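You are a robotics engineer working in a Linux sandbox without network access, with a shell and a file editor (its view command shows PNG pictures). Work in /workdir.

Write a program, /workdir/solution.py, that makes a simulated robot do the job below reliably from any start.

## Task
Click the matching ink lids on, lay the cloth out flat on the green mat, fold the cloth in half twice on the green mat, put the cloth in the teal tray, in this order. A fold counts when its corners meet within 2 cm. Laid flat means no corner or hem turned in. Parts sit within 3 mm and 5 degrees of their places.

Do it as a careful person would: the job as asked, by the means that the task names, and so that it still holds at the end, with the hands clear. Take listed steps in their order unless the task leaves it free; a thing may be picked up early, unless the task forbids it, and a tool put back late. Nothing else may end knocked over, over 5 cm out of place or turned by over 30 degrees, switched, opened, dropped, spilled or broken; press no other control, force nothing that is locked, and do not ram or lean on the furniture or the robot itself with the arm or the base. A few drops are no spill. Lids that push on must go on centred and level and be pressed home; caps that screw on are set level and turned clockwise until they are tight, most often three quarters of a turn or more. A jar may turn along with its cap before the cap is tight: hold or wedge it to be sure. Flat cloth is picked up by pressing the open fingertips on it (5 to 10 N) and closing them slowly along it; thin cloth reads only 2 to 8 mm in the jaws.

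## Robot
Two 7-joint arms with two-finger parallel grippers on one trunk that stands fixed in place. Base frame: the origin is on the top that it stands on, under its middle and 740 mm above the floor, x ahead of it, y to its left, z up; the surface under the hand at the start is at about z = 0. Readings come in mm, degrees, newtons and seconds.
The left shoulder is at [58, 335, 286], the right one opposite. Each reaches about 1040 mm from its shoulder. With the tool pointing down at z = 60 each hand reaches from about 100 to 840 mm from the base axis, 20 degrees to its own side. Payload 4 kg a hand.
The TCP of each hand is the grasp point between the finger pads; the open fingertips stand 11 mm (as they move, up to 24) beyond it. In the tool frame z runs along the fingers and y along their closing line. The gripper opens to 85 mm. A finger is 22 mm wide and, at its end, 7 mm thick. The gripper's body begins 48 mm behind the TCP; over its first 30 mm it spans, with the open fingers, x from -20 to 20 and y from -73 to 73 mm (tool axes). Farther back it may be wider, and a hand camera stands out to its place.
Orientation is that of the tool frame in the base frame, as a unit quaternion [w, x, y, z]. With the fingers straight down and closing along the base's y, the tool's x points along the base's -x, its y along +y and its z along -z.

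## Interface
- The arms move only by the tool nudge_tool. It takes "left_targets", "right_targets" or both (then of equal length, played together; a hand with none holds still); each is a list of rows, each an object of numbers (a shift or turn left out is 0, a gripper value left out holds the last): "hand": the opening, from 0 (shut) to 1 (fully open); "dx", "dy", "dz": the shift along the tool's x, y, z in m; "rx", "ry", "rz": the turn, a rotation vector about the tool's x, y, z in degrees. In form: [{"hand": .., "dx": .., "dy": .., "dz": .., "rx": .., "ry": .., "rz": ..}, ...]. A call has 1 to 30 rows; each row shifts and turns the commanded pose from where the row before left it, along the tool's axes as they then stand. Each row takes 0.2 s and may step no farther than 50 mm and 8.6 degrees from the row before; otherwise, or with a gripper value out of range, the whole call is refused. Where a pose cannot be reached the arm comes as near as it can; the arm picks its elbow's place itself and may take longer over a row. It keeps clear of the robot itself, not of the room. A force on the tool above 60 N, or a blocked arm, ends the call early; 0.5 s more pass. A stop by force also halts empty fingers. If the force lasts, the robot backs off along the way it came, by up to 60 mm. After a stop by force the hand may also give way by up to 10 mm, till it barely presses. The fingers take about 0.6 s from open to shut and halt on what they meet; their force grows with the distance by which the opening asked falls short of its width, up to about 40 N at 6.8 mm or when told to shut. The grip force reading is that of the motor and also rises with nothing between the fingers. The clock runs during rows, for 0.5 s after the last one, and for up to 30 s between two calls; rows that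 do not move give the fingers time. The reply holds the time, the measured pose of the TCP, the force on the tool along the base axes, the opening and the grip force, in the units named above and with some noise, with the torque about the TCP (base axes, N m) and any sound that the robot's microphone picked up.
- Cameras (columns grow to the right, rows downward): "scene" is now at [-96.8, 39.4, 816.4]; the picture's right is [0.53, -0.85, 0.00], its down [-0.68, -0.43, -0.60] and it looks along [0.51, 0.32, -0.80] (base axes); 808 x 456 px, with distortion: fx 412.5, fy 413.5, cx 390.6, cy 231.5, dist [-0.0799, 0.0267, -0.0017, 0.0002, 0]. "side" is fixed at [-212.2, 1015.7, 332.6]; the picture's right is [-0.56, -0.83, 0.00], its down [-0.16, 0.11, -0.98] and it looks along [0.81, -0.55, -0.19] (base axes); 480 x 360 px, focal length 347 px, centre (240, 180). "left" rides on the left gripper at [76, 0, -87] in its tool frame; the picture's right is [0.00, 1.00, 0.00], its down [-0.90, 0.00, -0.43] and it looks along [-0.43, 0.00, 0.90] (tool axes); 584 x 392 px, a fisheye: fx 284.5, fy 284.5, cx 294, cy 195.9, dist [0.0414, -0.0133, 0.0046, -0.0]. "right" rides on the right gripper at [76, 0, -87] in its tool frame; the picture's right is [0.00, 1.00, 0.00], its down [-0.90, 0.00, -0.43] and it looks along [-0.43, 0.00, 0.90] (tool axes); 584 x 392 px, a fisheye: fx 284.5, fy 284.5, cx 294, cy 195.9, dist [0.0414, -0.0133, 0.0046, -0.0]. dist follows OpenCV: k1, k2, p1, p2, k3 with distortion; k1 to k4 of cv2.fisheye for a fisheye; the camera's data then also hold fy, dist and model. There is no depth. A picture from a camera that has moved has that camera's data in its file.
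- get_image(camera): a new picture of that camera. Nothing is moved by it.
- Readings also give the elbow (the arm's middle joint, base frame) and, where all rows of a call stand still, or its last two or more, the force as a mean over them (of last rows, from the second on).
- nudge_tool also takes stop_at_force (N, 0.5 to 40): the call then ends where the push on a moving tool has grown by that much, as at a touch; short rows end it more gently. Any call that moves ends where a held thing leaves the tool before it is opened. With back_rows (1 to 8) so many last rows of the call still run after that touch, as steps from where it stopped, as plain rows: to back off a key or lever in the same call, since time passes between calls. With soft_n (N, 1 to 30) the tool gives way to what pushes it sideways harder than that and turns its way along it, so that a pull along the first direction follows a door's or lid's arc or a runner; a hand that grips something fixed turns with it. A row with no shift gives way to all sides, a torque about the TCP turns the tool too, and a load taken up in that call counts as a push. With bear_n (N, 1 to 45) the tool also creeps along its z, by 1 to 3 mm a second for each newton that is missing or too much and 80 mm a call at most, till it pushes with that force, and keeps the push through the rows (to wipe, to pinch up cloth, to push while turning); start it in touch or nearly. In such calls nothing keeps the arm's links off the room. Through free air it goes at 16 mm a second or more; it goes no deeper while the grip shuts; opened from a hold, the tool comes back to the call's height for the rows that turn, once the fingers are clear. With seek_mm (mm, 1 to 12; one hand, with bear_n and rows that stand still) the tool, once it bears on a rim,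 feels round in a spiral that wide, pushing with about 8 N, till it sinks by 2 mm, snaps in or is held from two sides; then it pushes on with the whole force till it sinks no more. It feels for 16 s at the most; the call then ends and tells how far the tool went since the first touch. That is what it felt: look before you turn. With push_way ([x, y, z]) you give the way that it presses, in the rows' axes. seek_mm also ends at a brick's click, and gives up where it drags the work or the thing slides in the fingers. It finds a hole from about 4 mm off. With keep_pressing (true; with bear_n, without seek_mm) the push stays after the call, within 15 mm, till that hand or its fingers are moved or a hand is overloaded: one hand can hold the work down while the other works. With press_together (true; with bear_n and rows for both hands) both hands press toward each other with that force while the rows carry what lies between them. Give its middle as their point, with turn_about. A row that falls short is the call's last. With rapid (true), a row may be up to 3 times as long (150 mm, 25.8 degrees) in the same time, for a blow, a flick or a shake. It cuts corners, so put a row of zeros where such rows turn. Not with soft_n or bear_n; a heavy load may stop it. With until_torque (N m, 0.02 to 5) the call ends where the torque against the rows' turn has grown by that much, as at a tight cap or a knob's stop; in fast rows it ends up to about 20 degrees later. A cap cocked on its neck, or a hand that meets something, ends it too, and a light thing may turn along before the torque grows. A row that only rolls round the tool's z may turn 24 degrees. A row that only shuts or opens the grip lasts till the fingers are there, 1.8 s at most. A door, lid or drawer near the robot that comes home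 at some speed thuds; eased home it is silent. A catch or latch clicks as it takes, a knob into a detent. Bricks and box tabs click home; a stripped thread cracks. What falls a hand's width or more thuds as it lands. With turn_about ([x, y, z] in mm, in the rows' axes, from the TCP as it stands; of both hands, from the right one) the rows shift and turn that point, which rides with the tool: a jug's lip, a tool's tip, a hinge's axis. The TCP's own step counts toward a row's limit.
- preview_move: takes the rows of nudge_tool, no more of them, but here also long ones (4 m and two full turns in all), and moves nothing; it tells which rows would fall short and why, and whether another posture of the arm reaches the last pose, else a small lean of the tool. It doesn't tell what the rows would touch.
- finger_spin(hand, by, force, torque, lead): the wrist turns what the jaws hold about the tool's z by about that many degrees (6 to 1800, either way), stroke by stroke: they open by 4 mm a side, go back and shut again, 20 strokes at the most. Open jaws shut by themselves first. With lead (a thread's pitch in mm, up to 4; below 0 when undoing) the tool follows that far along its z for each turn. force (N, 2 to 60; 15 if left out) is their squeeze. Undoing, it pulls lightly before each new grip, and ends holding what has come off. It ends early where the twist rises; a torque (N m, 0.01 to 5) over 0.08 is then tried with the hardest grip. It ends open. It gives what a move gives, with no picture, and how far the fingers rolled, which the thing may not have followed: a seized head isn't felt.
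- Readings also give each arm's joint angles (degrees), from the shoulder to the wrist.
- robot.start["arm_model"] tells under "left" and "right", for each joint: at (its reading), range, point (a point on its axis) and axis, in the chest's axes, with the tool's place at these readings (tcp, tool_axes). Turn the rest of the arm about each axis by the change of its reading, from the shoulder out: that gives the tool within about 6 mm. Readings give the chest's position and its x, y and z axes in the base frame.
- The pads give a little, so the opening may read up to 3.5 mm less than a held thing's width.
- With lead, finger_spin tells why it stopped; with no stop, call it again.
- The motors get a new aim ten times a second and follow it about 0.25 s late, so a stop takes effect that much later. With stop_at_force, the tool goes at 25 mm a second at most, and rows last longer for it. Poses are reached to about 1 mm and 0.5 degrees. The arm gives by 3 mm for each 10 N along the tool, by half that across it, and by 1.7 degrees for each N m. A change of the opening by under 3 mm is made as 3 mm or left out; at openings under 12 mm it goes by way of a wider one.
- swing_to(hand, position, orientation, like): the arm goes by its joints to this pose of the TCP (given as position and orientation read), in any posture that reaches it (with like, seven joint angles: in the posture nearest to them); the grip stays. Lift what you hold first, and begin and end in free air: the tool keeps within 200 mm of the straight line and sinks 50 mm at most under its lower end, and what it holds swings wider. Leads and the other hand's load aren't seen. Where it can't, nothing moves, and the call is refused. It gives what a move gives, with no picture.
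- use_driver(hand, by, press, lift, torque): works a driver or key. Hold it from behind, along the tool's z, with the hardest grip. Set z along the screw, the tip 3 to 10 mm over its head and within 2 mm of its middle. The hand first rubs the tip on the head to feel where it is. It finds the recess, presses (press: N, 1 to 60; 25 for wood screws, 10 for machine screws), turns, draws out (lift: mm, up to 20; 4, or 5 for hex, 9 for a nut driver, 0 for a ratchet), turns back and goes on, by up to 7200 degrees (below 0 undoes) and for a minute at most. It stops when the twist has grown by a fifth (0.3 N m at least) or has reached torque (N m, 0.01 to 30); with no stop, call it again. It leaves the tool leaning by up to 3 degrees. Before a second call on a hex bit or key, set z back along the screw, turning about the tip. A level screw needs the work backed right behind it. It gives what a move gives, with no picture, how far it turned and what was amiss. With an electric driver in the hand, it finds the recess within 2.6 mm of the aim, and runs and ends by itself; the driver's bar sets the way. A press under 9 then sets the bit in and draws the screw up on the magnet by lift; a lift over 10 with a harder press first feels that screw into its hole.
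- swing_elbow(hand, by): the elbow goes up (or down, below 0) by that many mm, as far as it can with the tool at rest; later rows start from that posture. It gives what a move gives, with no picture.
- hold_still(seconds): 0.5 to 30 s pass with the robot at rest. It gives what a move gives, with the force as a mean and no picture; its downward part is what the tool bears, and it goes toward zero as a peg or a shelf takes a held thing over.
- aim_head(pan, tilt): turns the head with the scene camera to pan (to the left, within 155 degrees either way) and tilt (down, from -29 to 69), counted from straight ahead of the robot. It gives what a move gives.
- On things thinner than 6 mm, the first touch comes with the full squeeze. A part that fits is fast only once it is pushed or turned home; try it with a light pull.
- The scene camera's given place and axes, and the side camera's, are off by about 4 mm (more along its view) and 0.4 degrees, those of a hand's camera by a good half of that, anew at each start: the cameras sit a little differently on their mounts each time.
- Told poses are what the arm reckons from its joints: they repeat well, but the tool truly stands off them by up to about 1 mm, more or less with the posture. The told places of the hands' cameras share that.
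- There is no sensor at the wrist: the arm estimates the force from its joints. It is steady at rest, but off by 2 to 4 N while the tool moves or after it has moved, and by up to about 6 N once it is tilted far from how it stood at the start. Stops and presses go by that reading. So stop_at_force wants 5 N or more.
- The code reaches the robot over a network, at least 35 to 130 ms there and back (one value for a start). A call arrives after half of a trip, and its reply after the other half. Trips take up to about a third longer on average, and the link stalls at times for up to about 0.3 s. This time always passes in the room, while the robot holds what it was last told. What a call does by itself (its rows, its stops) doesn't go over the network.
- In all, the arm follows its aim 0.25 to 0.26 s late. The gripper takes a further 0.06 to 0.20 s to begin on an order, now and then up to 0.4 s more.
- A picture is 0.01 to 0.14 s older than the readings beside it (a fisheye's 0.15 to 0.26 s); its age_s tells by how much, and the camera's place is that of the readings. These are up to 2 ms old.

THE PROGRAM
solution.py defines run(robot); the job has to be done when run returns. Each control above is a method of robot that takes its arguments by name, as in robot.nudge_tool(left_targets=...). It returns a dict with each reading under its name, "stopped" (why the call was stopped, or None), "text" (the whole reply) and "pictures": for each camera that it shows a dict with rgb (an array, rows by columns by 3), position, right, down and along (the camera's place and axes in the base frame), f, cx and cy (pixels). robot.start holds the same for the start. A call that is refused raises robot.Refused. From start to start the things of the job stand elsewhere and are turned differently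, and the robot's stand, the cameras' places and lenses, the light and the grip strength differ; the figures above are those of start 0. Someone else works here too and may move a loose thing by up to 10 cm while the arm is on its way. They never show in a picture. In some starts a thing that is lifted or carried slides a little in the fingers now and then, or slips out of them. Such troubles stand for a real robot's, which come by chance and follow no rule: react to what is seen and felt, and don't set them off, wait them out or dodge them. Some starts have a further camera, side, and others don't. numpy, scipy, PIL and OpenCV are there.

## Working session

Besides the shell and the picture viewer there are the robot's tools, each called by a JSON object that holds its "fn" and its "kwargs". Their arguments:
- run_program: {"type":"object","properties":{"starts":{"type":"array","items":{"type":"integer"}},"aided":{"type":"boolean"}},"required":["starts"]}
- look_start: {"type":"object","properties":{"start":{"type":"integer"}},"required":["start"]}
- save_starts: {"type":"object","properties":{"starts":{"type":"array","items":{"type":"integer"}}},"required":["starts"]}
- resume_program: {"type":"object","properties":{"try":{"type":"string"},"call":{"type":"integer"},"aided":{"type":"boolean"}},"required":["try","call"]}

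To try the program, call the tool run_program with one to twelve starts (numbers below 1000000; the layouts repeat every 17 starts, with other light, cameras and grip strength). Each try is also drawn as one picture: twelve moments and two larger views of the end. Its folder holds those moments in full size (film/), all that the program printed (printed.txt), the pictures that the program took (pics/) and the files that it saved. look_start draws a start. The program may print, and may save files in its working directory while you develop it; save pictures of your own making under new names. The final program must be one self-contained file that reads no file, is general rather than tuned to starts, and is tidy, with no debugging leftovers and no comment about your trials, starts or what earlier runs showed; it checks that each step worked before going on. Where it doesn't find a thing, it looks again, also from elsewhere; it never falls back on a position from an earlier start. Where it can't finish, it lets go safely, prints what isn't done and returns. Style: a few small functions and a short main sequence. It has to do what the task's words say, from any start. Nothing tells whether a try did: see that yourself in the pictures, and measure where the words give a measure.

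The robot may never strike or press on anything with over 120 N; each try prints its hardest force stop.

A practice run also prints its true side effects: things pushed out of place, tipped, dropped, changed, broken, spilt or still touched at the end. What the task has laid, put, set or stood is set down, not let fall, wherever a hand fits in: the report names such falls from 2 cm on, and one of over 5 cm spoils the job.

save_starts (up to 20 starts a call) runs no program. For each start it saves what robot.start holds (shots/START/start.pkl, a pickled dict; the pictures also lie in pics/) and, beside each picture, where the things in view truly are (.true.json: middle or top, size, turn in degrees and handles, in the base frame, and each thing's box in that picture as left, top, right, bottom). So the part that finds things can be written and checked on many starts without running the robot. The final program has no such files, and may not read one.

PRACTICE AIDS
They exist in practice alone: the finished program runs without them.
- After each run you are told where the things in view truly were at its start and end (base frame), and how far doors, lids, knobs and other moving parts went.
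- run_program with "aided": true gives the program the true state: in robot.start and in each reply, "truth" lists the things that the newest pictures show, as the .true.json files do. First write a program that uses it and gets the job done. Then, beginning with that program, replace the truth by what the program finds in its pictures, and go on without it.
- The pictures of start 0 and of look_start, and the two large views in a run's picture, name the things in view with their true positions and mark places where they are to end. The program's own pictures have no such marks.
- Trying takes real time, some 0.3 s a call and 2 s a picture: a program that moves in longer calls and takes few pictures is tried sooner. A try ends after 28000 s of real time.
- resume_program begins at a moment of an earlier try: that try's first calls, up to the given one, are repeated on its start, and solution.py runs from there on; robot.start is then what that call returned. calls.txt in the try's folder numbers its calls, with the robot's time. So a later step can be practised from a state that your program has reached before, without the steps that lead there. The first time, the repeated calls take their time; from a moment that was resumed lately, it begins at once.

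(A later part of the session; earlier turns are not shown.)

```bash
cd /workdir; cat dev/core.py
```

```text
import pickle  #DBG
import time  #DBG
from itertools import combinations, product

import cv2
import numpy as np
from scipy import ndimage, optimize
from scipy.spatial.transform import Rotation

_log = open('log.txt', 'w')  #DBG
def log(*a): _log.write(' '.join(str(np.round(v, 1).tolist() if isinstance(v, (np.ndarray, float)) else v) for v in a) + '\n'); _log.flush()  #DBG

L, R = 'left', 'right'
SHOULDER = {L: np.array([58., 335., 286.]), R: np.array([58., -335., 286.])}
WRIST_BACK = 310            # from the TCP to the wrist, mm
UPPER_ARM, FOREARM = 420, 314
REACH = (256, 720)          # usable distance of the wrist from the shoulder, mm
FINGERTIP = 24              # how far the shut fingertips stand beyond the TCP, mm


class Trouble(Exception):
    """A step did not go as it should."""


# ---------------------------------------------------------------- geometry

def unit(v):
    return np.asarray(v, float) / np.linalg.norm(v)


def way(degrees):
    return np.array([np.cos(np.radians(degrees)), np.sin(np.radians(degrees))])


def heading(v):
    return np.degrees(np.arctan2(v[1], v[0]))


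def wrap(angle, period=360):
    return (angle + period / 2) % period - period / 2


def gap(a, b):
    return np.linalg.norm(np.subtract(a, b), axis=-1)


def outward(hand, xy):
    return heading(xy - SHOULDER[hand][:2])


def attitude(yaw, tilt, roll=0.0):
    """Fingers down with the camera on the side yaw; tilt leans the fingertips to that side, roll to its left."""
    return Rotation.from_euler('ZYX', [yaw, -tilt, 180 + roll], degrees=True)


def pose(xy, z, yaw, tilt=0.0, roll=0.0, beyond=FINGERTIP):
    """The pose (x, y, z, yaw, tilt, roll) whose point so far beyond the TCP lies at xy, z."""
    tcp = np.array([*xy, z]) - attitude(yaw, tilt, roll).apply([0, 0, beyond])
    return np.array([*tcp, yaw, tilt, roll])


def wrist(hand, p):
    """Where the wrist is in pose p, seen from the shoulder."""
    return p[:3] - attitude(*p[3:]).apply([0, 0, WRIST_BACK]) - SHOULDER[hand]


def elbow_circle(w):
    """The middle of the circle on which the elbow lies for a wrist at w, and the way to its top."""
    along = (w @ w + UPPER_ARM ** 2 - FOREARM ** 2) / (2 * w @ w) * w
    return along, unit([0, 0, 1] - w[2] * w / (w @ w)) * np.sqrt(max(UPPER_ARM ** 2 - along @ along, 1))


def reaches(hand, p):
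    """Whether the arm can take pose p with its elbow up and its wrist not bent too far."""
    w = wrist(hand, p)
    bend = unit(w - sum(elbow_circle(w))) @ attitude(*p[3:]).apply([0, 0, 1])
    return REACH[0] <= np.linalg.norm(w) <= REACH[1] and abs(wrap(p[3] - heading(w))) < 135 and bend > -0.2


def unwound(hand, p):
    """The same pose, its yaw counted so that the last joint stays within its range."""
    middle = heading(wrist(hand, p))
    return np.array([*p[:3], middle + wrap(p[3] - middle), *p[4:]])


def kept_in_reach(hand, p):
    """Pose p, shifted level towards or away from the shoulder if the arm can't get there."""
    w = wrist(hand, p)
    span = np.clip(np.linalg.norm(w), REACH[0] - 2, REACH[1] + 6)
    level = unit(w[:2]) * np.sqrt(max(span ** 2 - w[2] ** 2, 1))
    return p + np.r_[level - w[:2], 0, 0, 0, 0]


def row(a, b, opening):
    """The row of nudge_tool that leads from pose a to pose b."""
    back = attitude(*a[3:]).inv()
    values = [*back.apply((b - a)[:3]) / 1000, *(back * attitude(*b[3:])).as_rotvec(degrees=True)]
    step = dict(zip(('dx', 'dy', 'dz', 'rx', 'ry', 'rz'), map(float, values)))
    return step if opening is None else {**step, 'hand': float(opening) / 85}


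# ---------------------------------------------------------------- the arms

class Arms:
    """The robot, with the poses that its hands were last told to take."""

    def __init__(self, robot):
        self.robot = robot
        self.reading = robot.start
        self.aim = {hand: self.pose(hand) for hand in SHOULDER}
        self.heard = ''
        self.n = 0  #DBG
        self.truth = {t['name']: t for t in robot.start.get('truth', [])}  #DBG
        self.rng = np.random.default_rng(int(abs(robot.start['left_position'][0] * 1000 + robot.start['right_position'][2] * 10 + robot.start['left_position'][1] * 77)))  #DBG

    def pose(self, hand):
        w, x, y, z = self.reading[hand + '_orientation']
        yaw, pitch, roll = Rotation.from_quat([x, y, z, w]).as_euler('ZYX', degrees=True)
        return unwound(hand, np.array([*self.reading[hand + '_position'], yaw, -pitch, wrap(roll - 180)]))

    def tip(self, hand):
        p = self.pose(hand)
        return p[:3] + attitude(*p[3:]).apply([0, 0, FINGERTIP])

    def opening(self, hand):
        return self.reading[hand + '_grip_width']

    def squeeze(self, *hands):
        """Shut the fingers and wait till they have come to rest."""
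        for _ in range(4):
            before = {hand: self.opening(hand) for hand in hands}
            self.nudge({hand: [{'hand': 0}] * 2 for hand in hands})
            if all(self.opening(hand) > before[hand] - 2 and self.reading[hand + '_finger_force'] > 20 for hand in hands):
                return

    def look(self, camera):
        reply = self.robot.get_image(camera=camera)  #DBG
        self.n += 1  #DBG
        self.truth.update({t['name']: t for t in reply.get('truth', [])})  #DBG
        c = self.truth.get('cloth', {})  #DBG
        log(f'[{self.n}] picture {camera}', c.get('own_corners'), c.get('lies_open'), c.get('top_z'))  #DBG
        pickle.dump((reply['pictures'][camera], self.truth, {k: v for k, v in self.reading.items() if k not in ('pictures', 'truth', 'arm_model')}), open(f'look{self.n:03d}_{camera}.pkl', 'wb'))  #DBG
        return reply['pictures'][camera]  #DBG
        return self.robot.get_image(camera=camera)['pictures'][camera]

    def nudge(self, rows, **options):
        self.reading = self.robot.nudge_tool(**{hand + '_targets': rows[hand] for hand in rows}, **options)
        self.heard += ''.join(line for line in self.reading['text'].splitlines() if line.startswith('heard'))
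        self.n += 1  #DBG
        r = self.reading  #DBG
        if r['time_s'] > P.get('cap', 1e9): log('FAILED time cap'); raise SystemExit  #DBG
        log(f"[{self.n}] t={r['time_s']}", *[f"{h[0]} n={len(rows[h])} p={np.round(self.pose(h), 1).tolist()} F={r[h + '_force']} w={r[h + '_grip_width']} gf={r[h + '_finger_force']}" for h in rows], [l[:170] for l in r['text'].split('\n') if not l.startswith(('left_', 'right_', 'left joints', 'right joints', 'time_s', 'chest', 'head'))] or '')  #DBG

    def move(self, *stages, step=45.0, **options):
        """Pass through the stages, each {hand: pose or (pose, opening)}; true if the hands arrived."""
        rows = {hand: [] for hand in stages[0]}
        for stage in stages:
            goals = {hand: goal if isinstance(goal, tuple) else (goal, None) for hand, goal in stage.items()}
            for poses in self._path({hand: unwound(hand, p) for hand, (p, _) in goals.items()}, step):
                for hand, p in poses.items():
                    rows[hand].append(row(self.aim[hand], p, goals[hand][1]))
                    self.aim[hand] = p
        for first in range(0, len(rows[hand]), 30):
            self.nudge({hand: rows[hand][first:first + 30] for hand in rows}, **options)
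            if self.reading['stopped']:
                break
        astray = [hand for hand in rows if self.reading['stopped'] or self._astray(hand)]
        for hand in astray:
            log('   resync', hand, self.pose(hand) - self.aim[hand])  #DBG
            self.aim[hand] = self.pose(hand)
        return not astray

    def go(self, hand, *goals, **options):
        return self.move(*({hand: goal} for goal in goals), **options)

    def halted(self, *stages, **options):
        """Move; true if something stopped the move."""
        self.move(*stages, **options)
        return bool(self.reading['stopped'])

    def insist(self, *stages, **options):
        """Move, and go on to the last stage if the move ended only because the cloth left a hand."""
        arrived = self.move(*stages, **options)
        for _ in range(2):
            if not arrived and 'left the tool' in (self.reading['stopped'] or ''):
                arrived = self.move(stages[-1], **options)
        return arrived

    def ease(self, hand):
        """Take the push off a hand that bears on something, leaving it where it is."""
        push = max(self.reading[hand + '_force'][2] - 3, 0)
        self.aim[hand] = self.pose(hand) - [0, 0, 0.3 * push, 0, 0, 0]
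        self.go(hand, self.pose(hand))
        self.aim[hand] = self.pose(hand)

    def raise_elbows(self):
        """Bring back up an elbow that has swung out sideways, where it could meet the room."""
        for hand in SHOULDER:
            middle, top = elbow_circle(wrist(hand, self.pose(hand)))
            elbow = self.reading[hand + '_elbow'] - SHOULDER[hand] - middle
            if unit(elbow) @ unit(top) < 0.9:
                self.reading = self.robot.swing_elbow(hand=hand, by=float(max(top[2] - elbow[2], 10)))
                self.n += 1  #DBG
                log(f'[{self.n}] ELBOW', hand, elbow, top, self.reading[hand + '_elbow'] - SHOULDER[hand] - middle, self.reading[hand + '_joint angles'], self.reading['text'][-300:].replace('\n', ' '))  #DBG

    def _astray(self, hand):
        give = 3 + 1.5 * max(np.linalg.norm(self.reading[hand + '_force']) - 1, 0)
        return np.abs(self.pose(hand) - self.aim[hand]).max() > give

    def _path(self, goals, step):
        """Evenly spaced poses from the present aims to the goals, none too far from the one before."""
        for count in range(1, 400):
            path = [{hand: kept_in_reach(hand, self.aim[hand] + (goal - self.aim[hand]) * t)
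                     for hand, goal in goals.items()} for t in np.linspace(0, 1, count + 1)[1:]]
            moves = np.diff([[self.aim[hand] for hand in goals]] + [list(p.values()) for p in path], axis=0)
            if np.linalg.norm(moves[..., :3], axis=-1).max() <= step and np.linalg.norm(moves[..., 3:], axis=-1).max() <= 8:
                return path
        raise Trouble('no way to that pose')
```

```bash
cd /workdir; sed -n 1,420p dev/cloth.py
```

```text
# ---------------------------------------------------------------- looking round

CAMERA = (76, 0, -87)                        # a hand's camera, in the tool frame
PARKED = pose((330, -200), 220, 20)          # where the right hand waits
CLOTH = np.array([277., 316.])               # the cloth's sides, mm


def look_down(arms, xy, yaw, height):
    """A picture from the left hand's camera that has xy in the middle of its clear part."""
    for tilt in range(10, 60, 2):
        eye = np.r_[xy - height * np.tan(np.radians(tilt - 9.5)) * way(yaw), height]
        p = np.r_[eye - attitude(yaw, tilt).apply(CAMERA), yaw, tilt, 0]
        if reaches(L, p):
            break
    arms.raise_elbows()
    arms.insist({L: (p, 85), R: (PARKED, 85)})
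    return arms.look(L)


def find_green(arms, name, near, z, sides):
    """Look for the mat or the tray near a place, then beside it, and measure it from above."""
    for aside in (0, 120, -120):
        far = look_down(arms, near + way(135) * aside, 45, 450)
        for picture in (far, None):
            rough = green_thing(picture or arms.look('scene'), near, z, sides)
            close = rough and green_thing(look_down(arms, rough.middle, rough.yaw, 450), rough.middle, z, sides)
            if close:
                return close
    raise Trouble(f'the {name} cannot be found')


def find_cloth(arms, mat, near, height=470, z=4):
    """Look for the cloth near a place, then elsewhere, till it is seen whole."""
    for xy in (near, mat.middle, mat.at(-300, -130), mat.at(0, -230), mat.at(-500, -100)):
        for _ in range(2):
            view = View(look_down(arms, xy, mat.yaw, height), xy, 300, z, 1.5)
            mask = cloth_mask(view, mat)
            if mask is None:
                break
            cloth = Cloth(view, mask)
            log('   cloth', mat.own(cloth.middle), f'{100 * cloth.area / CLOTH.prod():.0f}', cloth.whole, mat.own(cloth.corners()))  #DBG
            if cloth.whole and gap(cloth.middle, xy) < 120:
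                return cloth
            xy, height = cloth.middle, 500
    raise Trouble('the cloth cannot be found')


# ---------------------------------------------------------------- the block of ink pads

def find_block(arms, near):
    for aside in (0, 60, -60):
        ink = ink_things(look_down(arms, near + aside * way(135), 45, 400), LID_ON_PAD[1][1])
        if not ink:
            arms.go(L, pose((400, 560), 300, 45))
            ink = ink_things(arms.look('scene'), LID_ON_PAD[1][1])
        if ink:
            log('   block', ink.middle, ink.yaw)  #DBG
            return Frame(ink.middle, ink.yaw, BLOCK)
    raise Trouble('the block of ink pads cannot be found')


def move_block(arms, block, goal):
    """Take the block by its long sides and set it down with its middle at goal, turned as it was."""
    for _ in range(4):
        yaw = 20 + wrap(block.yaw - 20, 180)
        tilt = min(over(L, xy, 0, yaw)[4] for xy in (block.middle, goal))
        at = lambda xy, z, opening: (over(L, xy, z - sink(opening), yaw, tilt), opening)
        arms.go(L, at(block.middle, 70, 85))
        if arms.go(L, at(block.middle, 40, 85)) and arms.go(L, at(block.middle, 4, 85), step=5, stop_at_force=10):
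            arms.go(L, at(block.middle, 3, 58), at(block.middle, 3, 58))
            arms.go(L, (arms.aim[L], 0))
            held = arms.aim[L]
            shift = np.r_[goal - block.middle, 0, 0, 0, 0]
            if abs(arms.opening(L) - BLOCK[1]) < 6:
                arms.go(L, held + [0, 0, 8, 0, 0, 0], held + shift + [0, 0, 8, 0, 0, 0], step=20)
                arms.go(L, raised(arms.aim[L] - [0, 0, 11, 0, 0, 0], 0), step=2, stop_at_force=10)
        arms.go(L, (arms.aim[L], 85))
        arms.go(L, raised(arms.aim[L], 100))
        block = find_block(arms, goal)
        if gap(block.middle, goal) < 12:
            return block
    raise Trouble('the block of ink pads could not be moved')


def clear_mat(arms, mat, block, cloth):
    """If the block stands on the mat, set it beside it; returns where the block is then."""
    if mat.outside(rectangle(block.middle, block.yaw, *BLOCK)).min() > 5:
        return block
    spots = [mat.at(-mat.size[0] / 2 - a, b) for a in (125, 165) for b in (80, 110, 50)]
    return move_block(arms, block, max(spots, key=lambda xy: min(Frame(xy, block.yaw, BLOCK).outside(cloth.outline).min(), 50)))


# ---------------------------------------------------------------- handling cloth

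PRESS = {L: 9, R: 14}                        # how far the fingertips are aimed into what they press on, mm
WALL = -325                                  # the hands stay to the left of this, in the mat's axes


def sink(opening):
    """How much higher the fingertips stand when open than when shut."""
    return 13 * (opening / 85) ** 2.4


def over(hand, xy, z, yaw, tilt=0, roll=0):
    """The pose with the shut fingertips' lowest edge at xy, z, as near that tilt as the arm reaches."""
    poses = (pose(xy, z + 11 * abs(np.sin(np.radians(t))), yaw, t, roll) for t in sorted(range(-60, 75), key=lambda t: abs(t - tilt)))
    return next((p for p in poses if reaches(hand, p)), pose(xy, z, yaw, 30))


def turned_to(xy, z, turn, opening):
    """The pose of a tool so turned that has the lowest corner of its fingertips at xy, z."""
    low = np.abs(turn.as_matrix()[2, :2]) @ (11, opening / 2 + 6)
    yaw, pitch, roll = turn.as_euler('ZYX', degrees=True)
    return pose(xy, z + low - sink(opening), yaw, -pitch, wrap(roll - 180))


def leaning(xy, z, yaw):
    """The goal with the left fingertips at xy, z, the tool leaning away from the shoulder as far as the reach asks."""
    axis = np.r_[way(outward(L, xy) - 90), 0]
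    for lean in range(80):
        p = turned_to(xy, z, Rotation.from_rotvec(axis * lean, degrees=True) * attitude(yaw, 0), 0)
        if np.linalg.norm(wrist(L, p)) <= REACH[1]:
            break
    return {L: p}


def held(hand, xy, z, bar, splay=0, lean=0, opening=0):
    """The goal with the fingertips' lowest corner at xy, z: tilted along the bar, then leant about it as the reach asks."""
    for angle in sorted(range(-70, 70), key=lambda angle: abs(angle - lean)) + [lean]:
        turn = Rotation.from_rotvec(np.r_[way(bar), 0] * -angle, degrees=True) * attitude(bar, splay)
        p = turned_to(xy, z, turn, opening)
        if reaches(hand, p):
            break
    return p, opening


class Grip:
    """The fingertips of one hand on the cloth: where they meet, with which yaw and tilt, and from which opening."""

    def __init__(self, hand, xy, yaw, tilt=0, opening=50, floor=2):
        self.hand, self.xy, self.yaw, self.opening, self.floor = hand, xy, yaw, opening, floor
        self.tilt = over(hand, xy, floor - 15, yaw, tilt)[4]

    def at(self, z, opening=0, shift=0, roll=0):
        """The goal that has the fingertips so high above the floor, and shifted so far."""
        return over(self.hand, self.xy + shift, self.floor + z - sink(opening), self.yaw, self.tilt, roll), opening

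    def closing(self, share, z=None):
        """The goal with this share of the opening left, pressing unless a height is given."""
        return self.at(z or -PRESS[self.hand], share * self.opening if share > 0.25 else 0)


def pinch(arms, grips):
    """Press the open fingertips on the cloth and close them along it; true if all hands hold cloth."""
    at = lambda share, z=None: {g.hand: g.closing(share, z) for g in grips}
    if arms.halted(at(1, 110), at(1, 50)) or arms.halted(at(1, 25), at(1, 8), at(1, -2), at(1), step=26):
        return False
    log('NOTE', [arms.reading[g.hand + '_force'] for g in grips])  #DBG
    arms.insist(*map(at, np.linspace(0.9, 0.2, 8)))
    arms.squeeze(*at(0))
    log('GRIP', [(arms.opening(g.hand), g.tilt) for g in grips])  #DBG
    return holds_cloth(arms, grips)


def holds_cloth(arms, grips):
    return all(1 < arms.opening(g.hand) < 20 for g in grips)


def unpinch(arms, grips):
    """Undo a pinch: press down, open the fingertips along the cloth and lift them."""
    stages = [{g.hand: g.closing(share) for g in grips} for share in np.linspace(0.3, 1, 8)]
    if not arms.halted({g.hand: g.closing(0) for g in grips}, step=15):
        arms.insist(stages[0])
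        arms.move(*stages[1:])
    let_go(arms, [g.hand for g in grips], grips[0].opening)


def let_go(arms, hands, opening):
    arms.insist({hand: (arms.aim[hand], opening) for hand in hands})
    arms.insist({hand: raised(arms.aim[hand], 130) for hand in hands}, step=30)


def drag(arms, mat, strokes):
    """Slide the cloth under the shut fingertips, held as upright as the reach allows; each stroke is a start and a shift."""
    def at(share, z):
        places = {hand: start + share * shift for hand, (start, shift) in strokes.items()}
        return {hand: (over(hand, xy, z + 2 * (mat.outside(xy) < 5) - (hand == R), outward(hand, xy)), 0) for hand, xy in places.items()}

    if not (arms.halted(at(0, 110), at(0, 45)) or arms.halted(at(0, 8), at(0, -1.5), step=20)):
        arms.move(*(at(share, -1.5) for share in (0.25, 0.5, 0.75, 1)), step=10)
        log('NOTE drag', [(arms.reading[hand + '_force'][2], arms.aim[hand][4].round()) for hand in strokes])  #DBG
    arms.insist({hand: raised(arms.aim[hand], 80) for hand in strokes})


# ---------------------------------------------------------------- laying the cloth out

def off_block(xy, yaw, block):
    """The place nearest xy at which the open fingers don't touch the block."""
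    while block.outside(rectangle(xy, yaw, 22, 66)).min() < 6:
        xy = xy + 2 * unit(xy - block.at(np.clip(block.own(xy)[0], -80, 80), 0))
    return xy


def facing(cloth, mat, ends):
    """The way that a side of the cloth faces, as the nearest of the mat's own axes."""
    out = way(heading(ends[1] - ends[0]) + 90)
    a, b = mat.axes @ out * np.sign(out @ (np.mean(ends, 0) - cloth.middle))
    return np.array([np.sign(a), 0] if abs(a) > abs(b) else [0, np.sign(b)])


def clear_grip(mat, block, hand, xy, yaw, tilt):
    """A grip near xy that keeps the fingers off the block, the hand's body above it, and the wrist off the wall."""
    a, b = mat.own(off_block(xy, yaw, block))
    xy = mat.at(a, max(b, WALL))
    for turn in np.linspace(0, wrap(outward(hand, xy) - yaw), 20):
        grip = Grip(hand, xy, yaw + turn, tilt, P['opening'], 2 * (mat.outside(xy) < 0))
        if mat.own((wrist(hand, grip.at(0)[0]) + SHOULDER[hand])[:2])[1] > WALL - 1 and grip.tilt < 48:
            break
    return grip


def spread(arms, mat, block, ends, out, span, finish=None):
    """Take the cloth at the ends of a side, let it hang and draw it out flat the way that side faces.

    A side that runs along the mat is drawn across the mat; one that runs across it, along the free table beside it.
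    """
    along = np.abs(out[::-1])
    ends = dict(zip((R, L), sorted(ends, key=lambda xy: mat.own(xy) @ along)))
    turn = wrap(heading(ends[L] - ends[R]) - heading(along @ mat.axes))
    lane = np.clip(mat.own(rectangle(block.middle, block.yaw, *BLOCK))[:, 1].min() - 175, -180, -140)
    finish = finish or {(0, 1): (span / 2 - 145, 165), (0, -1): (span / 2 - 145, -190), (-1, 0): (-520, lane), (1, 0): (-230, lane)}[tuple(out)]
    place = lambda hand, back, span: mat.at(*(finish - back * out + (1 if hand == L else -1) * span / 2 * along))
    yaws = {R: mat.yaw + 18 * (out[1] > 0), L: mat.yaw + 45 * along[1]}
    tilts = {hand: over(hand, place(hand, 0, span), -10, yaws[hand], 15 * along[0])[4] for hand in yaws}
    grips = [clear_grip(mat, block, hand, xy, (yaws[L] if hand == L else mat.yaw) + turn, min(tilts[hand], P['tilt'])) for hand, xy in ends.items()]
    hang = lambda back, z, span: {hand: over(hand, place(hand, back, span), z, yaws[hand], tilts[hand]) for hand in yaws}
    if not pinch(arms, grips):
        let_go(arms, yaws, 50)
        return False
    slack = min(max(gap(*ends.values()), 170), span)
    apart = (slack - gap(*ends.values())) / 2 * unit(ends[L] - ends[R])
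    arms.move({g.hand: g.at(130, 0, apart if g.hand == L else -apart) for g in grips}, step=35)
    if not holds_cloth(arms, grips):
        log('NOTE lost at first lift')  #DBG
        arms.insist({g.hand: g.at(15) for g in grips}, step=25)
        let_go(arms, yaws, 50)
        return False
    run_up = P['runup'] if out[1] > 0 else 320
    arms.insist(hang(200, 325, slack), hang(run_up, 325, slack), step=35)
    if not arms.move(hang(run_up, 325, span), step=4, stop_at_force=13):
        span = gap(arms.tip(L), arms.tip(R)) - 12
    log('SPAN', span)  #DBG
    peek(arms, 'hang')  #DBG
    arms.raise_elbows()
    arms.insist(hang(run_up - 20, 270, span), hang(run_up - 230, 55, span), hang(0, 12, span), step=30)
    unpinch(arms, [Grip(hand, place(hand, 0, span), yaws[hand], tilts[hand], P['release'], 2 * (out[1] > 0)) for hand in yaws])
    return True


def trail(arms, mat, block, cloth, tip):
    """Lift the top layer by a tip and trail the cloth down the free table; what trails last is a true corner."""
    xy, yaw = cloth.within(tip, 36), mat.yaw - 60
    hang = lambda a, z: {L: over(L, mat.at(a, -190), z, yaw)}
    grip = clear_grip(mat, block, L, xy, yaw + wrap(heading(xy - tip) + 90 - yaw, 180), 0)
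    grip.opening = 40
    if not (pinch(arms, [grip]) and arms.insist({L: raised(arms.aim[L], 150)}, step=25) and holds_cloth(arms, [grip])):
        let_go(arms, [L], 50)
        return find_cloth(arms, mat, cloth.middle)
    arms.insist({L: raised(arms.aim[L], 250)}, hang(-20, 430), step=35)
    peek(arms, 'shaken')  #DBG
    arms.insist(hang(-400, 60), hang(-540, 12), step=35)
    unpinch(arms, [Grip(L, mat.at(-540, -190), yaw, 0, P['release'], 0)])
    return find_cloth(arms, mat, mat.at(-370, -190), 500)


def open_out(arms, mat, block, cloth):
    """Bring out the two ends of a hem, however the cloth is folded; returns the cloth and how to take it next.

    Trailed from a corner, the cloth ends in the opposite one; stretched between these two, it lies as a triangle.
    """
    extreme = lambda a, b: cloth.outline[(mat.own(cloth.outline) @ (a, b)).argmax()]
    for _ in range(5):
        cloth = trail(arms, mat, block, cloth, extreme(-1, -1) if mat.outside(cloth.middle) < 0 else extreme(1, 0))
        log('NOTE rope', gap(extreme(-1, 0), extreme(1, 0)))  #DBG
        if gap(extreme(-1, 0), extreme(1, 0)) > P['rope']:
            break
    ends = [cloth.within(extreme(a, 0), 22) for a in (-1, 1)]
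    spread(arms, mat, block, ends, np.array([0, -1]), 380, (-370, -285))
    cloth = find_cloth(arms, mat, mat.at(-370, -210), 500)
    side = extreme(-1, 0), extreme(-0.35, 1)
    log('NOTE hem', gap(*side))  #DBG
    return cloth, ([cloth.within(end, 20) for end in side], np.array([0, 1]), CLOTH[int(gap(*side) > 295)] - 42)


def best_side(cloth, mat, last):
    """The side to take next: with square corners, in reach, and not the one that was just held."""
    corners = cloth.corners()

    def merit(ends):
        out = facing(cloth, mat, ends)
        reach = gap(ends, SHOULDER[R][:2]).min() < 935 and mat.own(ends)[:, 1].min() > WALL - 30
        worth = sum(map(cloth.squareness, ends)) + 0.15 * abs(out[1]) - 0.3 * (out @ last > 0) + 2 * reach
        log('   side', out, np.array([cloth.squareness(e) * 100 for e in ends]), gap(*ends), round(worth, 2))  #DBG
        return worth

    return max((corners[[i - 1, i]] for i in range(4)), key=merit)


def flat_frame(cloth, mat):
    """The rectangle that the cloth would cover if its straight hems stayed where they are."""
    def misfit(p):
        outside = Frame(p[:2], p[2], size).outside(cloth.outline[::3])
        return np.sum(np.maximum(outside - 2, 0) / 3 - 1 / (1 + (outside / 4) ** 2))

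    around = Frame.round(cloth.outline, mat.yaw)
    size = CLOTH if around.size[0] < 296 else CLOTH[::-1]
    fits = [optimize.minimize(misfit, np.r_[around.at(*(size - around.size) / 2 * sign), around.yaw], method='Powell')
            for sign in product((-1, 1), repeat=2)]
    best = min(fits, key=lambda fit: fit.fun).x
    return Frame(best[:2], best[2], size)


def flaws(cloth, frame):
    """Where the outline falls short of the flat cloth's: by how much, the place and the way out; worst first."""
    found = []
    for a, b in product((-1, 0, 1), repeat=2):
        if a or b:
            ideal, out = frame.at(*frame.size / 2 * (a, b)), unit(np.array([a, b]) @ frame.axes)
            edge = cloth.outline[gap(cloth.outline, ideal).argmin()]
            found.append(((ideal - edge) @ out - 3 * abs(a * b), edge, out))
    return sorted(found, key=lambda flaw: -flaw[0])


def lies_flat(cloth, frame):
    """Whether the outline follows the flat cloth's all the way round."""
    log('   flat?', -frame.outside(cloth.outline).min(), frame.outside(cloth.outline).max())  #DBG
    outside = frame.outside(cloth.outline)
    return outside.min() > -9.5 and outside.max() < 15


def place_for(frame, mat):
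    """Where on the mat the flat cloth belongs: at its near right corner, which both hands reach best."""
    return Frame(mat.at(*(frame.size - mat.size) / 2 + (22, 20)), mat.yaw, frame.size)


def in_place(cloth, mat):
    own = mat.own(cloth.corners())
    return mat.outside(cloth.outline).max() < -5 and np.sort(own[:, 0])[1] < -145


def slide(arms, mat, cloth, frame, b):
    """Pull the cloth by its left or right hem till its middle is at b; what is tucked under behind rolls out."""
    side = 1 if b > mat.own(frame.middle)[1] else -1
    goal = Frame(mat.at(mat.own(place_for(frame, mat).middle)[0], b), mat.yaw, frame.size)
    own, strokes = frame.own(cloth.outline), {}
    for hand, end in ((R, -1), (L, 1)):
        cornered = gap(own, frame.size / 2 * (end, side)).min() < 12
        a, hem = own[np.argmax(side * own[:, 1] - 3 * np.abs(end * own[:, 0] - frame.size[0] / 2 + (25 if cornered else 65)))]
        start = frame.at(a, hem - side * 18)
        strokes[hand] = (start, goal.at(a, side * (frame.size[1] / 2 - 18)) - start)
    log('SLIDE', side, round(b), [(mat.own(s[0]).round().tolist(), (s[1] @ mat.axes.T).round().tolist()) for s in strokes.values()])  #DBG
    drag(arms, mat, strokes)


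def brush(arms, corner, inward, far):
    """Stroke outwards over a corner, from so far within it, and press its tip down."""
    at = lambda far, z: (over(L, corner + far * inward, z, outward(L, corner)), 0)
    arms.go(L, raised(arms.aim[L], 70), at(far, 50))
    arms.go(L, *([at(far, 7), at(22, 6)] if far > 40 else [at(far, 28)]), at(9, 1), at(9, 50), step=14)


def smooth(arms, mat, cloth):
    """Slide the cloth off the mat and back on either side, so that the mat's edges turn out tucked hems."""
    patted = False
    for done in range(P['rounds'] + 2):
        if cloth.area < 0.62 * CLOTH.prod() or mat.outside(cloth.middle) > 0:
            break
        frame = flat_frame(cloth, mat)
        flat, b = lies_flat(cloth, frame), mat.own(frame.middle)[1]
        log('FLAWS', mat.own(frame.middle), frame.yaw - mat.yaw, frame.size, [(round(f[0]), frame.own(frame.middle + f[2]).round().astype(int).tolist()) for f in flaws(cloth, frame)])  #DBG
        ready, beyond = flat and in_place(cloth, mat), (mat.size[1] - frame.size[1]) / 2 + 54
        if ready and patted:
            return cloth, True
        patted = ready
        if ready or (done == 4 and not flat):
            for corner in rectangle(frame.middle, frame.yaw, *frame.size):
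                if ready or gap(cloth.outline, corner).min() > 14:
                    log('PAT' if ready else 'BRUSH', frame.own(corner))  #DBG
                    brush(arms, corner, unit(frame.middle - corner), 32 if ready else 65)
        elif flat or b > beyond - 25:
            slide(arms, mat, cloth, frame, mat.own(place_for(frame, mat).middle)[1])
        elif done < P['rounds'] - 1:
            slide(arms, mat, cloth, frame, beyond if b < -30 else -beyond)
        else:
            break
        cloth = find_cloth(arms, mat, mat.middle)
    return cloth, False


def next_hold(cloth, mat, last):
    """The two places to pinch, the way that their side faces, and how far apart they will be when it is taut."""
    if cloth.area < 0.42 * CLOTH.prod():
        side = cloth.horns()
        return [cloth.within(end, 22) for end in side], facing(cloth, mat, side), P['span1']
    side = best_side(cloth, mat, last)
    out, along = facing(cloth, mat, side), unit(side[1] - side[0])
    ends = side + P['inset'] * way(heading(along) + 90) + [18 * along, -18 * along]
    return ends, out, CLOTH[int(gap(*side) > 290 or out[0] != 0)] - 39 - P['slack']


def lay_flat(arms, mat, block, cloth, folded):
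    """Spread the cloth from one side after another; where that leads nowhere, open it out anew."""
    cloth, flat = smooth(arms, mat, cloth)
    for done in range(5):
        if flat:
            return cloth
        hold = next_hold(cloth, mat, np.zeros(2))
        if done or (folded and cloth.area < 0.62 * CLOTH.prod()):
```

```bash
cd /workdir; sed -n 420,669p dev/cloth.py; echo ------; cat dev/m3.py; echo -----; cat dev/m4.py; echo -----; cat dev/w15.py; echo ----; cat dev/w19.py
```

```text
        if done or (folded and cloth.area < 0.62 * CLOTH.prod()):
            cloth, hold = open_out(arms, mat, block, cloth)
        for _ in range(P['passes']):
            ends, out, span = hold
            log('PASS', out, [mat.own(e).round().tolist() for e in ends], gap(ends, SHOULDER[R][:2]).min())  #DBG
            if gap(ends, SHOULDER[R][:2]).min() > 950:
                break
            near = mat.at(-10, 50 * out[1]) if out[1] else mat.at(-390, -170)
            near = near if spread(arms, mat, block, *hold) else cloth.middle
            cloth, flat = smooth(arms, mat, find_cloth(arms, mat, near))
            if flat:
                return cloth
            hold = next_hold(cloth, mat, out)
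    raise Trouble('the cloth does not lie flat')


# ---------------------------------------------------------------- folding

def peek(arms, what):  #DBG
    if P.get('peek'): arms.look('side'); report(arms, 'PEEK ' + what)  #DBG


def report(arms, what):  #DBG
    if 'cloth' not in arms.truth: return log(what)  #DBG
    k, m = np.array(arms.truth['cloth']['own_corners'], float), Frame(np.array(arms.truth['green mat']['top'][:2]), 45, (380, 360))  #DBG
    d = gap(k[:, None], k[None]); pairs = min(((d[0, 1], d[2, 3]), (d[0, 3], d[1, 2])), key=max)  #DBG
    log(what, np.c_[m.own(k[:, :2]), k[:, 2]].round().astype(int).tolist(), 'pairs', np.array(pairs).round(), 'all', round(d.max()), 'open', arms.truth['cloth']['lies_open'])  #DBG


def fold_first(arms, mat, cloth):
    """Lift the cloth by its midline, so that its halves hang together, and lay it down with the crease on the left."""
    flat = Frame.round(cloth.outline, mat.yaw)
    corners = cloth.corners()
    near, far = corners[np.argsort(flat.own(corners)[:, 0])].reshape(2, 2, 2).mean(1) - 1.5 * mat.axes[1]
    grips = [Grip(R, near + P['in1R'] * way(flat.yaw), flat.yaw, 38, P['open1']), Grip(L, far - P['in1L'] * way(flat.yaw), flat.yaw, 10, P['open1'])]
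    drop = flat.size[1] / 2 - 27
    crease = drop + 32 - mat.size[1] / 2
    at = lambda b, z, lean=0, opening=0: {g.hand: held(g.hand, mat.at(mat.own(g.xy)[0], crease + b), z, mat.yaw, g.tilt, lean, opening) for g in grips}
    if not pinch(arms, grips):
        return unpinch(arms, grips)
    arms.insist({g.hand: g.at(drop + 35) for g in grips}, at(-280, drop + 25), step=30)
    peek(arms, 'hang1')  #DBG
    arms.insist(at(-150, drop - 18, 10), at(-75, 60, 25), at(-25, 18, 35), at(0, 8, 35), step=18)
    arms.insist(at(0, 8, 35, 18))
    arms.insist(at(18, 30, 35, 18), at(18, 120, 10, 18), step=15)


def on_crease(xy, z, bar, opening=0):
    """The goal for the left hand at a crease that runs along bar, with the cloth to its right."""
    return {L: held(L, xy, z, bar, 0, 15, opening)}


def take_crease(arms, xy, bar, layers):
    """Rest one fingertip on the cloth at xy and push the crease up against it with the other, which slides on the mat."""
    lean = lambda opening: int(np.clip(P['thick'] * 60 * layers / (opening + 7), 5, 18))
    at = lambda z, opening: {L: held(L, xy + opening / 2 * way(bar + 90), z, bar, 0, lean(opening), opening)}
    arms.move(at(110, 46), at(40, 46))
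    if arms.move(at(14, 46), step=5, stop_at_force=14):
        arms.move(at(-1, 46), step=7)
        log('NOTE', arms.reading[L + '_force'], arms.aim[L])  #DBG
        arms.insist(*(at(-1, opening) for opening in range(41, 10, -5)), at(2, 0))
    arms.squeeze(L)
    log('GRIP', arms.opening(L))  #DBG
    return 1 < arms.opening(L) < 14


def leave_crease(arms):
    here = arms.aim[L]
    arms.insist({L: (here + [0, 0, 2, 0, 0, 0], 20)})
    arms.insist({L: here + np.r_[11 * way(here[3] + 90), 25, 0, 0, 0]}, {L: here + np.r_[8 * way(here[3] + 90), 90, 0, 0, 0]}, step=15)


def tow_to_edge(arms, mat, strip, edge, bite):
    """Draw the strip round a bend, like a trailer, till it lies across the mat and its leading end juts over the table's edge."""
    nose = max(20, mat.own(strip.at(strip.size[0] / 2, -strip.size[1] / 2))[1] - edge + 14)
    hitch, goal = strip.at(strip.size[0] / 2 - nose, bite - strip.size[1] / 2), edge + P['jut'] - nose
    arm, ahead = gap(hitch, strip.middle), heading(hitch - strip.middle)
    length, turn = arm + strip.size @ strip.size / 12 / arm, mat.yaw + 86 - strip.yaw
    turn += 4 * (turn > -30)
    place = lambda t, radius: hitch + length * (way(ahead + t) - way(ahead)) + radius * (way(ahead + t + 90) - way(ahead + 90))
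    radius = min(range(0, 400, 4), key=lambda radius: abs(mat.own(place(turn, radius))[1] - edge)) if turn < -30 else 0
    a, b = mat.own(place(turn, radius))
    if take_crease(arms, hitch, strip.yaw - 180, 2):
        bend = [on_crease(place(t, radius), 10, strip.yaw + t - 180) for t in np.linspace(0, turn, 13 if radius else 3)]
        log('NOTE tow', length, radius, a, b)  #DBG
        arms.move(*bend, on_crease(mat.at(a + 0.45 * (goal - b), goal), 10, strip.yaw + turn - 180), step=25)
    leave_crease(arms)


def draw_back(arms, strip, far):
    """Pull the strip back by the trailing end of its crease."""
    hitch = strip.at(25 - strip.size[0] / 2, 28 - strip.size[1] / 2)
    if take_crease(arms, hitch, strip.yaw - 180, 2):
        arms.move(on_crease(hitch + 1.1 * far * unit(hitch - strip.middle), 6, strip.yaw - 180), step=5)
    leave_crease(arms)


def edgewise(xy, z, bar, lean, opening=0):
    """The goal for the left hand with the middle of its fingertips at xy, z, leant so far to the left of bar."""
    yaw, pitch, roll = (Rotation.from_rotvec(np.r_[way(bar), 0] * -lean, degrees=True) * attitude(bar, 15)).as_euler('ZYX', degrees=True)
    return {L: (pose(xy, z, yaw, -pitch, wrap(roll - 180)), opening)}


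def feel_edge(arms, mat):
    """How far to the left of the mat's middle the table ends, felt from the side till two touches agree."""
    at = lambda b, z=0, lean=85: edgewise(mat.at(0, b), z, mat.yaw, lean, 38)
    side, felt = mat.size[1] / 2, [np.inf]
    arms.move(at(side + 90, 150, 40), at(side + 90, 45, 75))
    if arms.move(at(side + 90), step=8, stop_at_force=12):
        for step in (5, 2, 2, 2, 2):
            arms.move(at(side), step=step, stop_at_force=7)
            felt.append(mat.own(arms.tip(L)[:2])[1])
            log('NOTE touch', felt[-1], arms.reading[L + '_force'], arms.reading['stopped'])  #DBG
            arms.move(at(felt[-1] + 9))
            if abs(felt[-1] - felt[-2]) < 3:
                break
    arms.move(at(side + 70, 60, 70), at(side + 60, 160, 30))
    if len(felt) < 2 or abs(felt[-1] - felt[-2]) >= 3:
        raise Trouble('the edge of the table cannot be felt')
    return felt[-1]


def fold_second(arms, mat, strip, edge):
    """Take both layers of the jutting end by their faces and turn it over like a page; false if they weren't caught."""
    out, bar, length = way(strip.yaw), strip.yaw - 90, strip.size[0]
    right = strip.at(-length / 2, strip.size[1] / 2 - P['grip2'])
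    along = lambda b: right + out * (b - mat.own(right)[1]) / (out @ mat.axes[1])
    at = lambda b, z=0, opening=38, lean=85: edgewise(along(b), z, bar, lean, opening)
    start = along(edge + 6)
    depth = length - gap(start, right)
    goal = right + (depth + P['short']) * out
    arms.move(at(edge + 55, 150, lean=40), at(edge + 55, 30, lean=70), at(edge + 50, -5, lean=70))
    arms.move(at(edge + 12, -5, lean=70), at(edge + 12), at(edge + 6), step=15)
    arms.insist(*(at(edge + 6, 0, opening) for opening in (25, 15, 0)))
    arms.squeeze(L)
    log('GRIP', arms.opening(L), 'depth', depth)  #DBG
    if not 1.5 < arms.opening(L) < 5.5:
        arms.insist(at(edge + 6))
        arms.insist(at(edge + 55), at(edge + 55, 150, lean=40))
        return False
    page = lambda t: edgewise(goal + (start - goal) * (1 + np.cos(np.pi * t)) / 2, P['z2'] * t + P['apex'] * length * np.sin(np.pi * t), bar, 85 - (85 + P['lean2']) * t)
    if arms.halted(*map(page, np.linspace(0, 1, 13)[1:]), step=18):
        let_go(arms, [L], 18)
        return True
    peek(arms, 'over')  #DBG
    leave = lambda back, z, lean=-P['lean2']: edgewise(goal - back * out, z, bar, lean, 18)
    arms.insist(leave(0, P['z2'] + 5))
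    arms.insist(leave(25, P['z2'] + 9), leave(30, 120, -30), step=15)
    peek(arms, 'left')  #DBG
    pat(arms, right + 18 * out + (P['grip2'] - 16) * way(bar + 180), bar)
    return True


def pat(arms, xy, yaw):
    """Press the loose corners down on one another."""
    at = lambda z: {L: (over(L, xy, z, yaw), 0)}
    arms.move(at(90), at(40))
    arms.move(at(4), step=8)
    log('NOTE pat', arms.reading[L + '_force'])  #DBG
    arms.insist(at(90))


def is_rectangle(cloth, size, tolerance):
    """Whether the outline has four straight sides of these lengths."""
    corners = cloth.corners()
    sides = gap(corners, np.roll(corners, 1, 0))
    off = min((sides - np.tile(sizes, 2) for sizes in (size, size[::-1])), key=lambda d: np.abs(d).max())
    bent = max(abs(cv2.pointPolygonTest(np.float32(corners), tuple(map(float, xy)), True)) for xy in cloth.outline[::3])
    log('VERDICT', size, sides, off, bent, gap(corners[0], corners[2]) - gap(corners[1], corners[3]), cloth.area / CLOTH.prod() * 100, 'rumpled', cloth.rumpled())  #DBG
    return max(np.abs(off).max(), bent + 4) < tolerance


def as_strip(cloth, mat, size):
    """The rectangle of the once folded cloth, with the crease on its right; its leading end may be out of sight."""
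    seen = max((Frame.round(cloth.outline, mat.yaw + turn) for turn in (90, 180)), key=lambda frame: frame.size[0])
    jutting = mat.own(cloth.outline)[:, 1].max() > mat.size[1] / 2 + 12
    if abs(seen.size[1] - size[1]) < 16 and seen.size[0] > size[0] - (75 if jutting else 16):
        return Frame(seen.at((size[0] + 3 - seen.size[0]) / 2 * jutting, 0), seen.yaw, size)


def corners_meet(cloth, strip):
    """Whether the packet is smooth and square, and nothing juts far beyond the corners that lay still."""
    beyond = (strip.own(cloth.outline) * (-1, 1) - strip.size / 2)
    beyond = np.maximum(beyond[np.linalg.norm(beyond, axis=1) < 40].max(0, initial=-40), 0)
    log('VERDICT beyond', beyond)  #DBG
    return is_rectangle(cloth, strip.size / (2, 1), P['tol2']) and cloth.rumpled() < 60 and np.linalg.norm(beyond) < P['beyond']


def fold_twice(arms, mat, edge, cloth):
    """Fold the flat cloth; returns the packet, or None if a fold went wrong."""
    size = flat_frame(cloth, mat).size / (1, 2)
    fold_first(arms, mat, cloth)
    cloth = find_cloth(arms, mat, mat.at(-30, -80), 400, 6)
    if not is_rectangle(cloth, size, P['tol1']):
        report(arms, 'STAGE BAD STRIP')  #DBG
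        return None
    for bite in P['bites']:
        report(arms, 'STAGE STRIP')  #DBG
        strip = as_strip(cloth, mat, size)
        if not strip:
            return None
        jut, skew = mat.own(strip.at(size[0] / 2, 0))[1] - edge, abs(strip.yaw - mat.yaw - 90)
        log('NOTE strip', strip.yaw - mat.yaw, strip.size, jut)  #DBG
        if jut > 32:
            draw_back(arms, strip, jut - 24)
        elif jut < 17 or skew > 5:
            tow_to_edge(arms, mat, strip, edge, bite)
        elif fold_second(arms, mat, strip, edge):
            cloth = find_cloth(arms, mat, strip.at(-size[0] / 4, 0), 330, 8)
            report(arms, 'STAGE PACKET'); arms.look('side')  #DBG
            return Frame.round(cloth.outline, mat.yaw) if corners_meet(cloth, strip) else None
        cloth = find_cloth(arms, mat, mat.at(-10, 60), 400, 6)


# ---------------------------------------------------------------- into the tray

def way_into_tray(tray, hitch, ahead, packet):
    """The stages that draw the packet over the rim in a curve that leaves it square in the tray."""
    goal, final = tray.at(*(packet.size[::-1] / 2 - P['nose']) * (1, -1)), tray.yaw - P['final']
    scale = gap(hitch, goal)
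    knots = [hitch, hitch + 0.39 * scale * way(ahead), goal - 0.9 * scale * way(final), goal]
    stages, axle = [], hitch - 131 * way(ahead)
    for t in np.linspace(0, 1, 25):
        xy = np.array([(1 - t) ** 3, 3 * t * (1 - t) ** 2, 3 * t * t * (1 - t), t ** 3]) @ knots
        axle = xy - 131 * unit(xy - axle)
        z = min(np.interp(tray.outside(xy), (30, 110), (48, 18)), 16 + 0.4 * gap(xy, goal))
        stages.append(leaning(xy, z, heading(xy - axle) - 90))
    return stages


def put_in_tray(arms, mat, packet):
    """Tow the packet by the corner where its creases meet, since all its layers are tied there."""
    for _ in range(P['tows']):
        tray = find_green(arms, 'tray', mat.at(300, 0), 26, (170, 270))
        cloth = find_cloth(arms, mat, packet.middle, 350, 8)
        expected = mat.yaw + np.interp(mat.own(cloth.middle)[0], (30, 300), (43, -35))
        tip = max(cloth.corners(), key=lambda xy: xy @ way(expected))
        ahead = heading(tip - cloth.middle)
        hitch = tip - P['bite2'] * way(ahead)
        if take_crease(arms, hitch, ahead - 90, 4):
            arms.move(*way_into_tray(tray, hitch, ahead, packet), step=18)
        leave_crease(arms)
        cloth = find_cloth(arms, mat, arms.tip(L)[:2] - 70 * way(arms.aim[L][3] + 90), 380, 10)
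        report(arms, 'STAGE TRAY'); arms.look('side')  #DBG
        log('NOTE tray', tray.outside(cloth.outline).max())  #DBG
        is_rectangle(cloth, packet.size, 0)  #DBG
        if tray.outside(cloth.outline).max() < 3:
            return
        packet = Frame(cloth.middle, packet.yaw, packet.size)
    raise Trouble('the cloth is not in the tray')
------


# ---------------------------------------------------------------- the job

def run(robot):
    arms = Arms(robot)
    pick = lambda *v: v[arms.rng.integers(len(v))]
    P.update(flip=pick(False, False, True), grip2=pick(56, 62))
    log('PARAM', P['flip'], P['grip2'])
    try:
        mat = find_green(arms, 'mat', way(45) * 850, 2, (300, 460))
        ink = put_lids_on(arms, mat)
        log('STAGE LIDS', arms.reading['time_s'])
        edge = feel_edge(arms, mat)
        home = find_block(arms, ink.middle)
        cloth = find_cloth(arms, mat, mat.at(-300, -130), 430, 8)
        block = clear_mat(arms, mat, home, cloth)
        for _ in range(3):
            cloth = lay_flat(arms, mat, block, cloth)
            report(arms, 'STAGE FLAT')
            packet = fold_twice(arms, mat, edge, cloth)
            if packet:
                break
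            cloth = find_cloth(arms, mat, mat.middle)
        else:
            raise Trouble('the cloth is not folded')
        put_in_tray(arms, mat, packet)
        block = find_block(arms, block.middle)
        if gap(block.middle, home.middle) > 30:
            move_block(arms, block, home.middle)
        log('STAGE DONE', arms.reading['time_s'])
    except Trouble as t:
        log('FAILED', t, arms.reading['time_s'])
-----


# ---------------------------------------------------------------- the job

def run(robot):
    arms = Arms(robot)
    try:
        mat = find_green(arms, 'mat', way(45) * 850, 2, (300, 460))
        ink = put_lids_on(arms, mat)
        log('STAGE LIDS', arms.reading['time_s'])
        edge = feel_edge(arms, mat)
        home = find_block(arms, ink.middle)
        cloth = find_cloth(arms, mat, mat.at(-300, -130), 430, 8)
        block = clear_mat(arms, mat, home, cloth)
        for done in range(4):
            cloth = lay_flat(arms, mat, block, cloth, done > 0)
            report(arms, 'STAGE FLAT')
            packet = fold_twice(arms, mat, edge, cloth)
            log('STAGE GOOD' if packet else 'STAGE REJECTED')
            if packet and done:
                break
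            cloth = find_cloth(arms, mat, mat.middle)
    except Trouble as t:
        log('FAILED', t, arms.reading['time_s'])
-----


def run(robot):
    global fold_first, flat_frame
    arms = Arms(robot); arms.look('scene')
    mat = Frame(np.array(arms.truth['green mat']['top'][:2]), 45, (375, 355))
    fold_first = lambda *a: None
    flat_frame = lambda *a: Frame((0, 0), 45, CLOTH)
    edge = feel_edge(arms, mat)
    packet = fold_twice(arms, mat, edge, None)
    log('NOTE packet', bool(packet))
    if packet and P.get('tray'): put_in_tray(arms, mat, packet)
----


def run(robot):
    arms = Arms(robot)
    try:
        mat = find_green(arms, 'mat', way(45) * 850, 2, (300, 460))
        block = find_block(arms, mat.at(-330, 60))
        cloth = find_cloth(arms, mat, mat.at(-30, 30), 430, 8)
        cloth = lay_flat(arms, mat, block, cloth, True)
        report(arms, 'STAGE FLAT')
    except Trouble as t:
        log('FAILED', t, arms.reading['time_s'])
```

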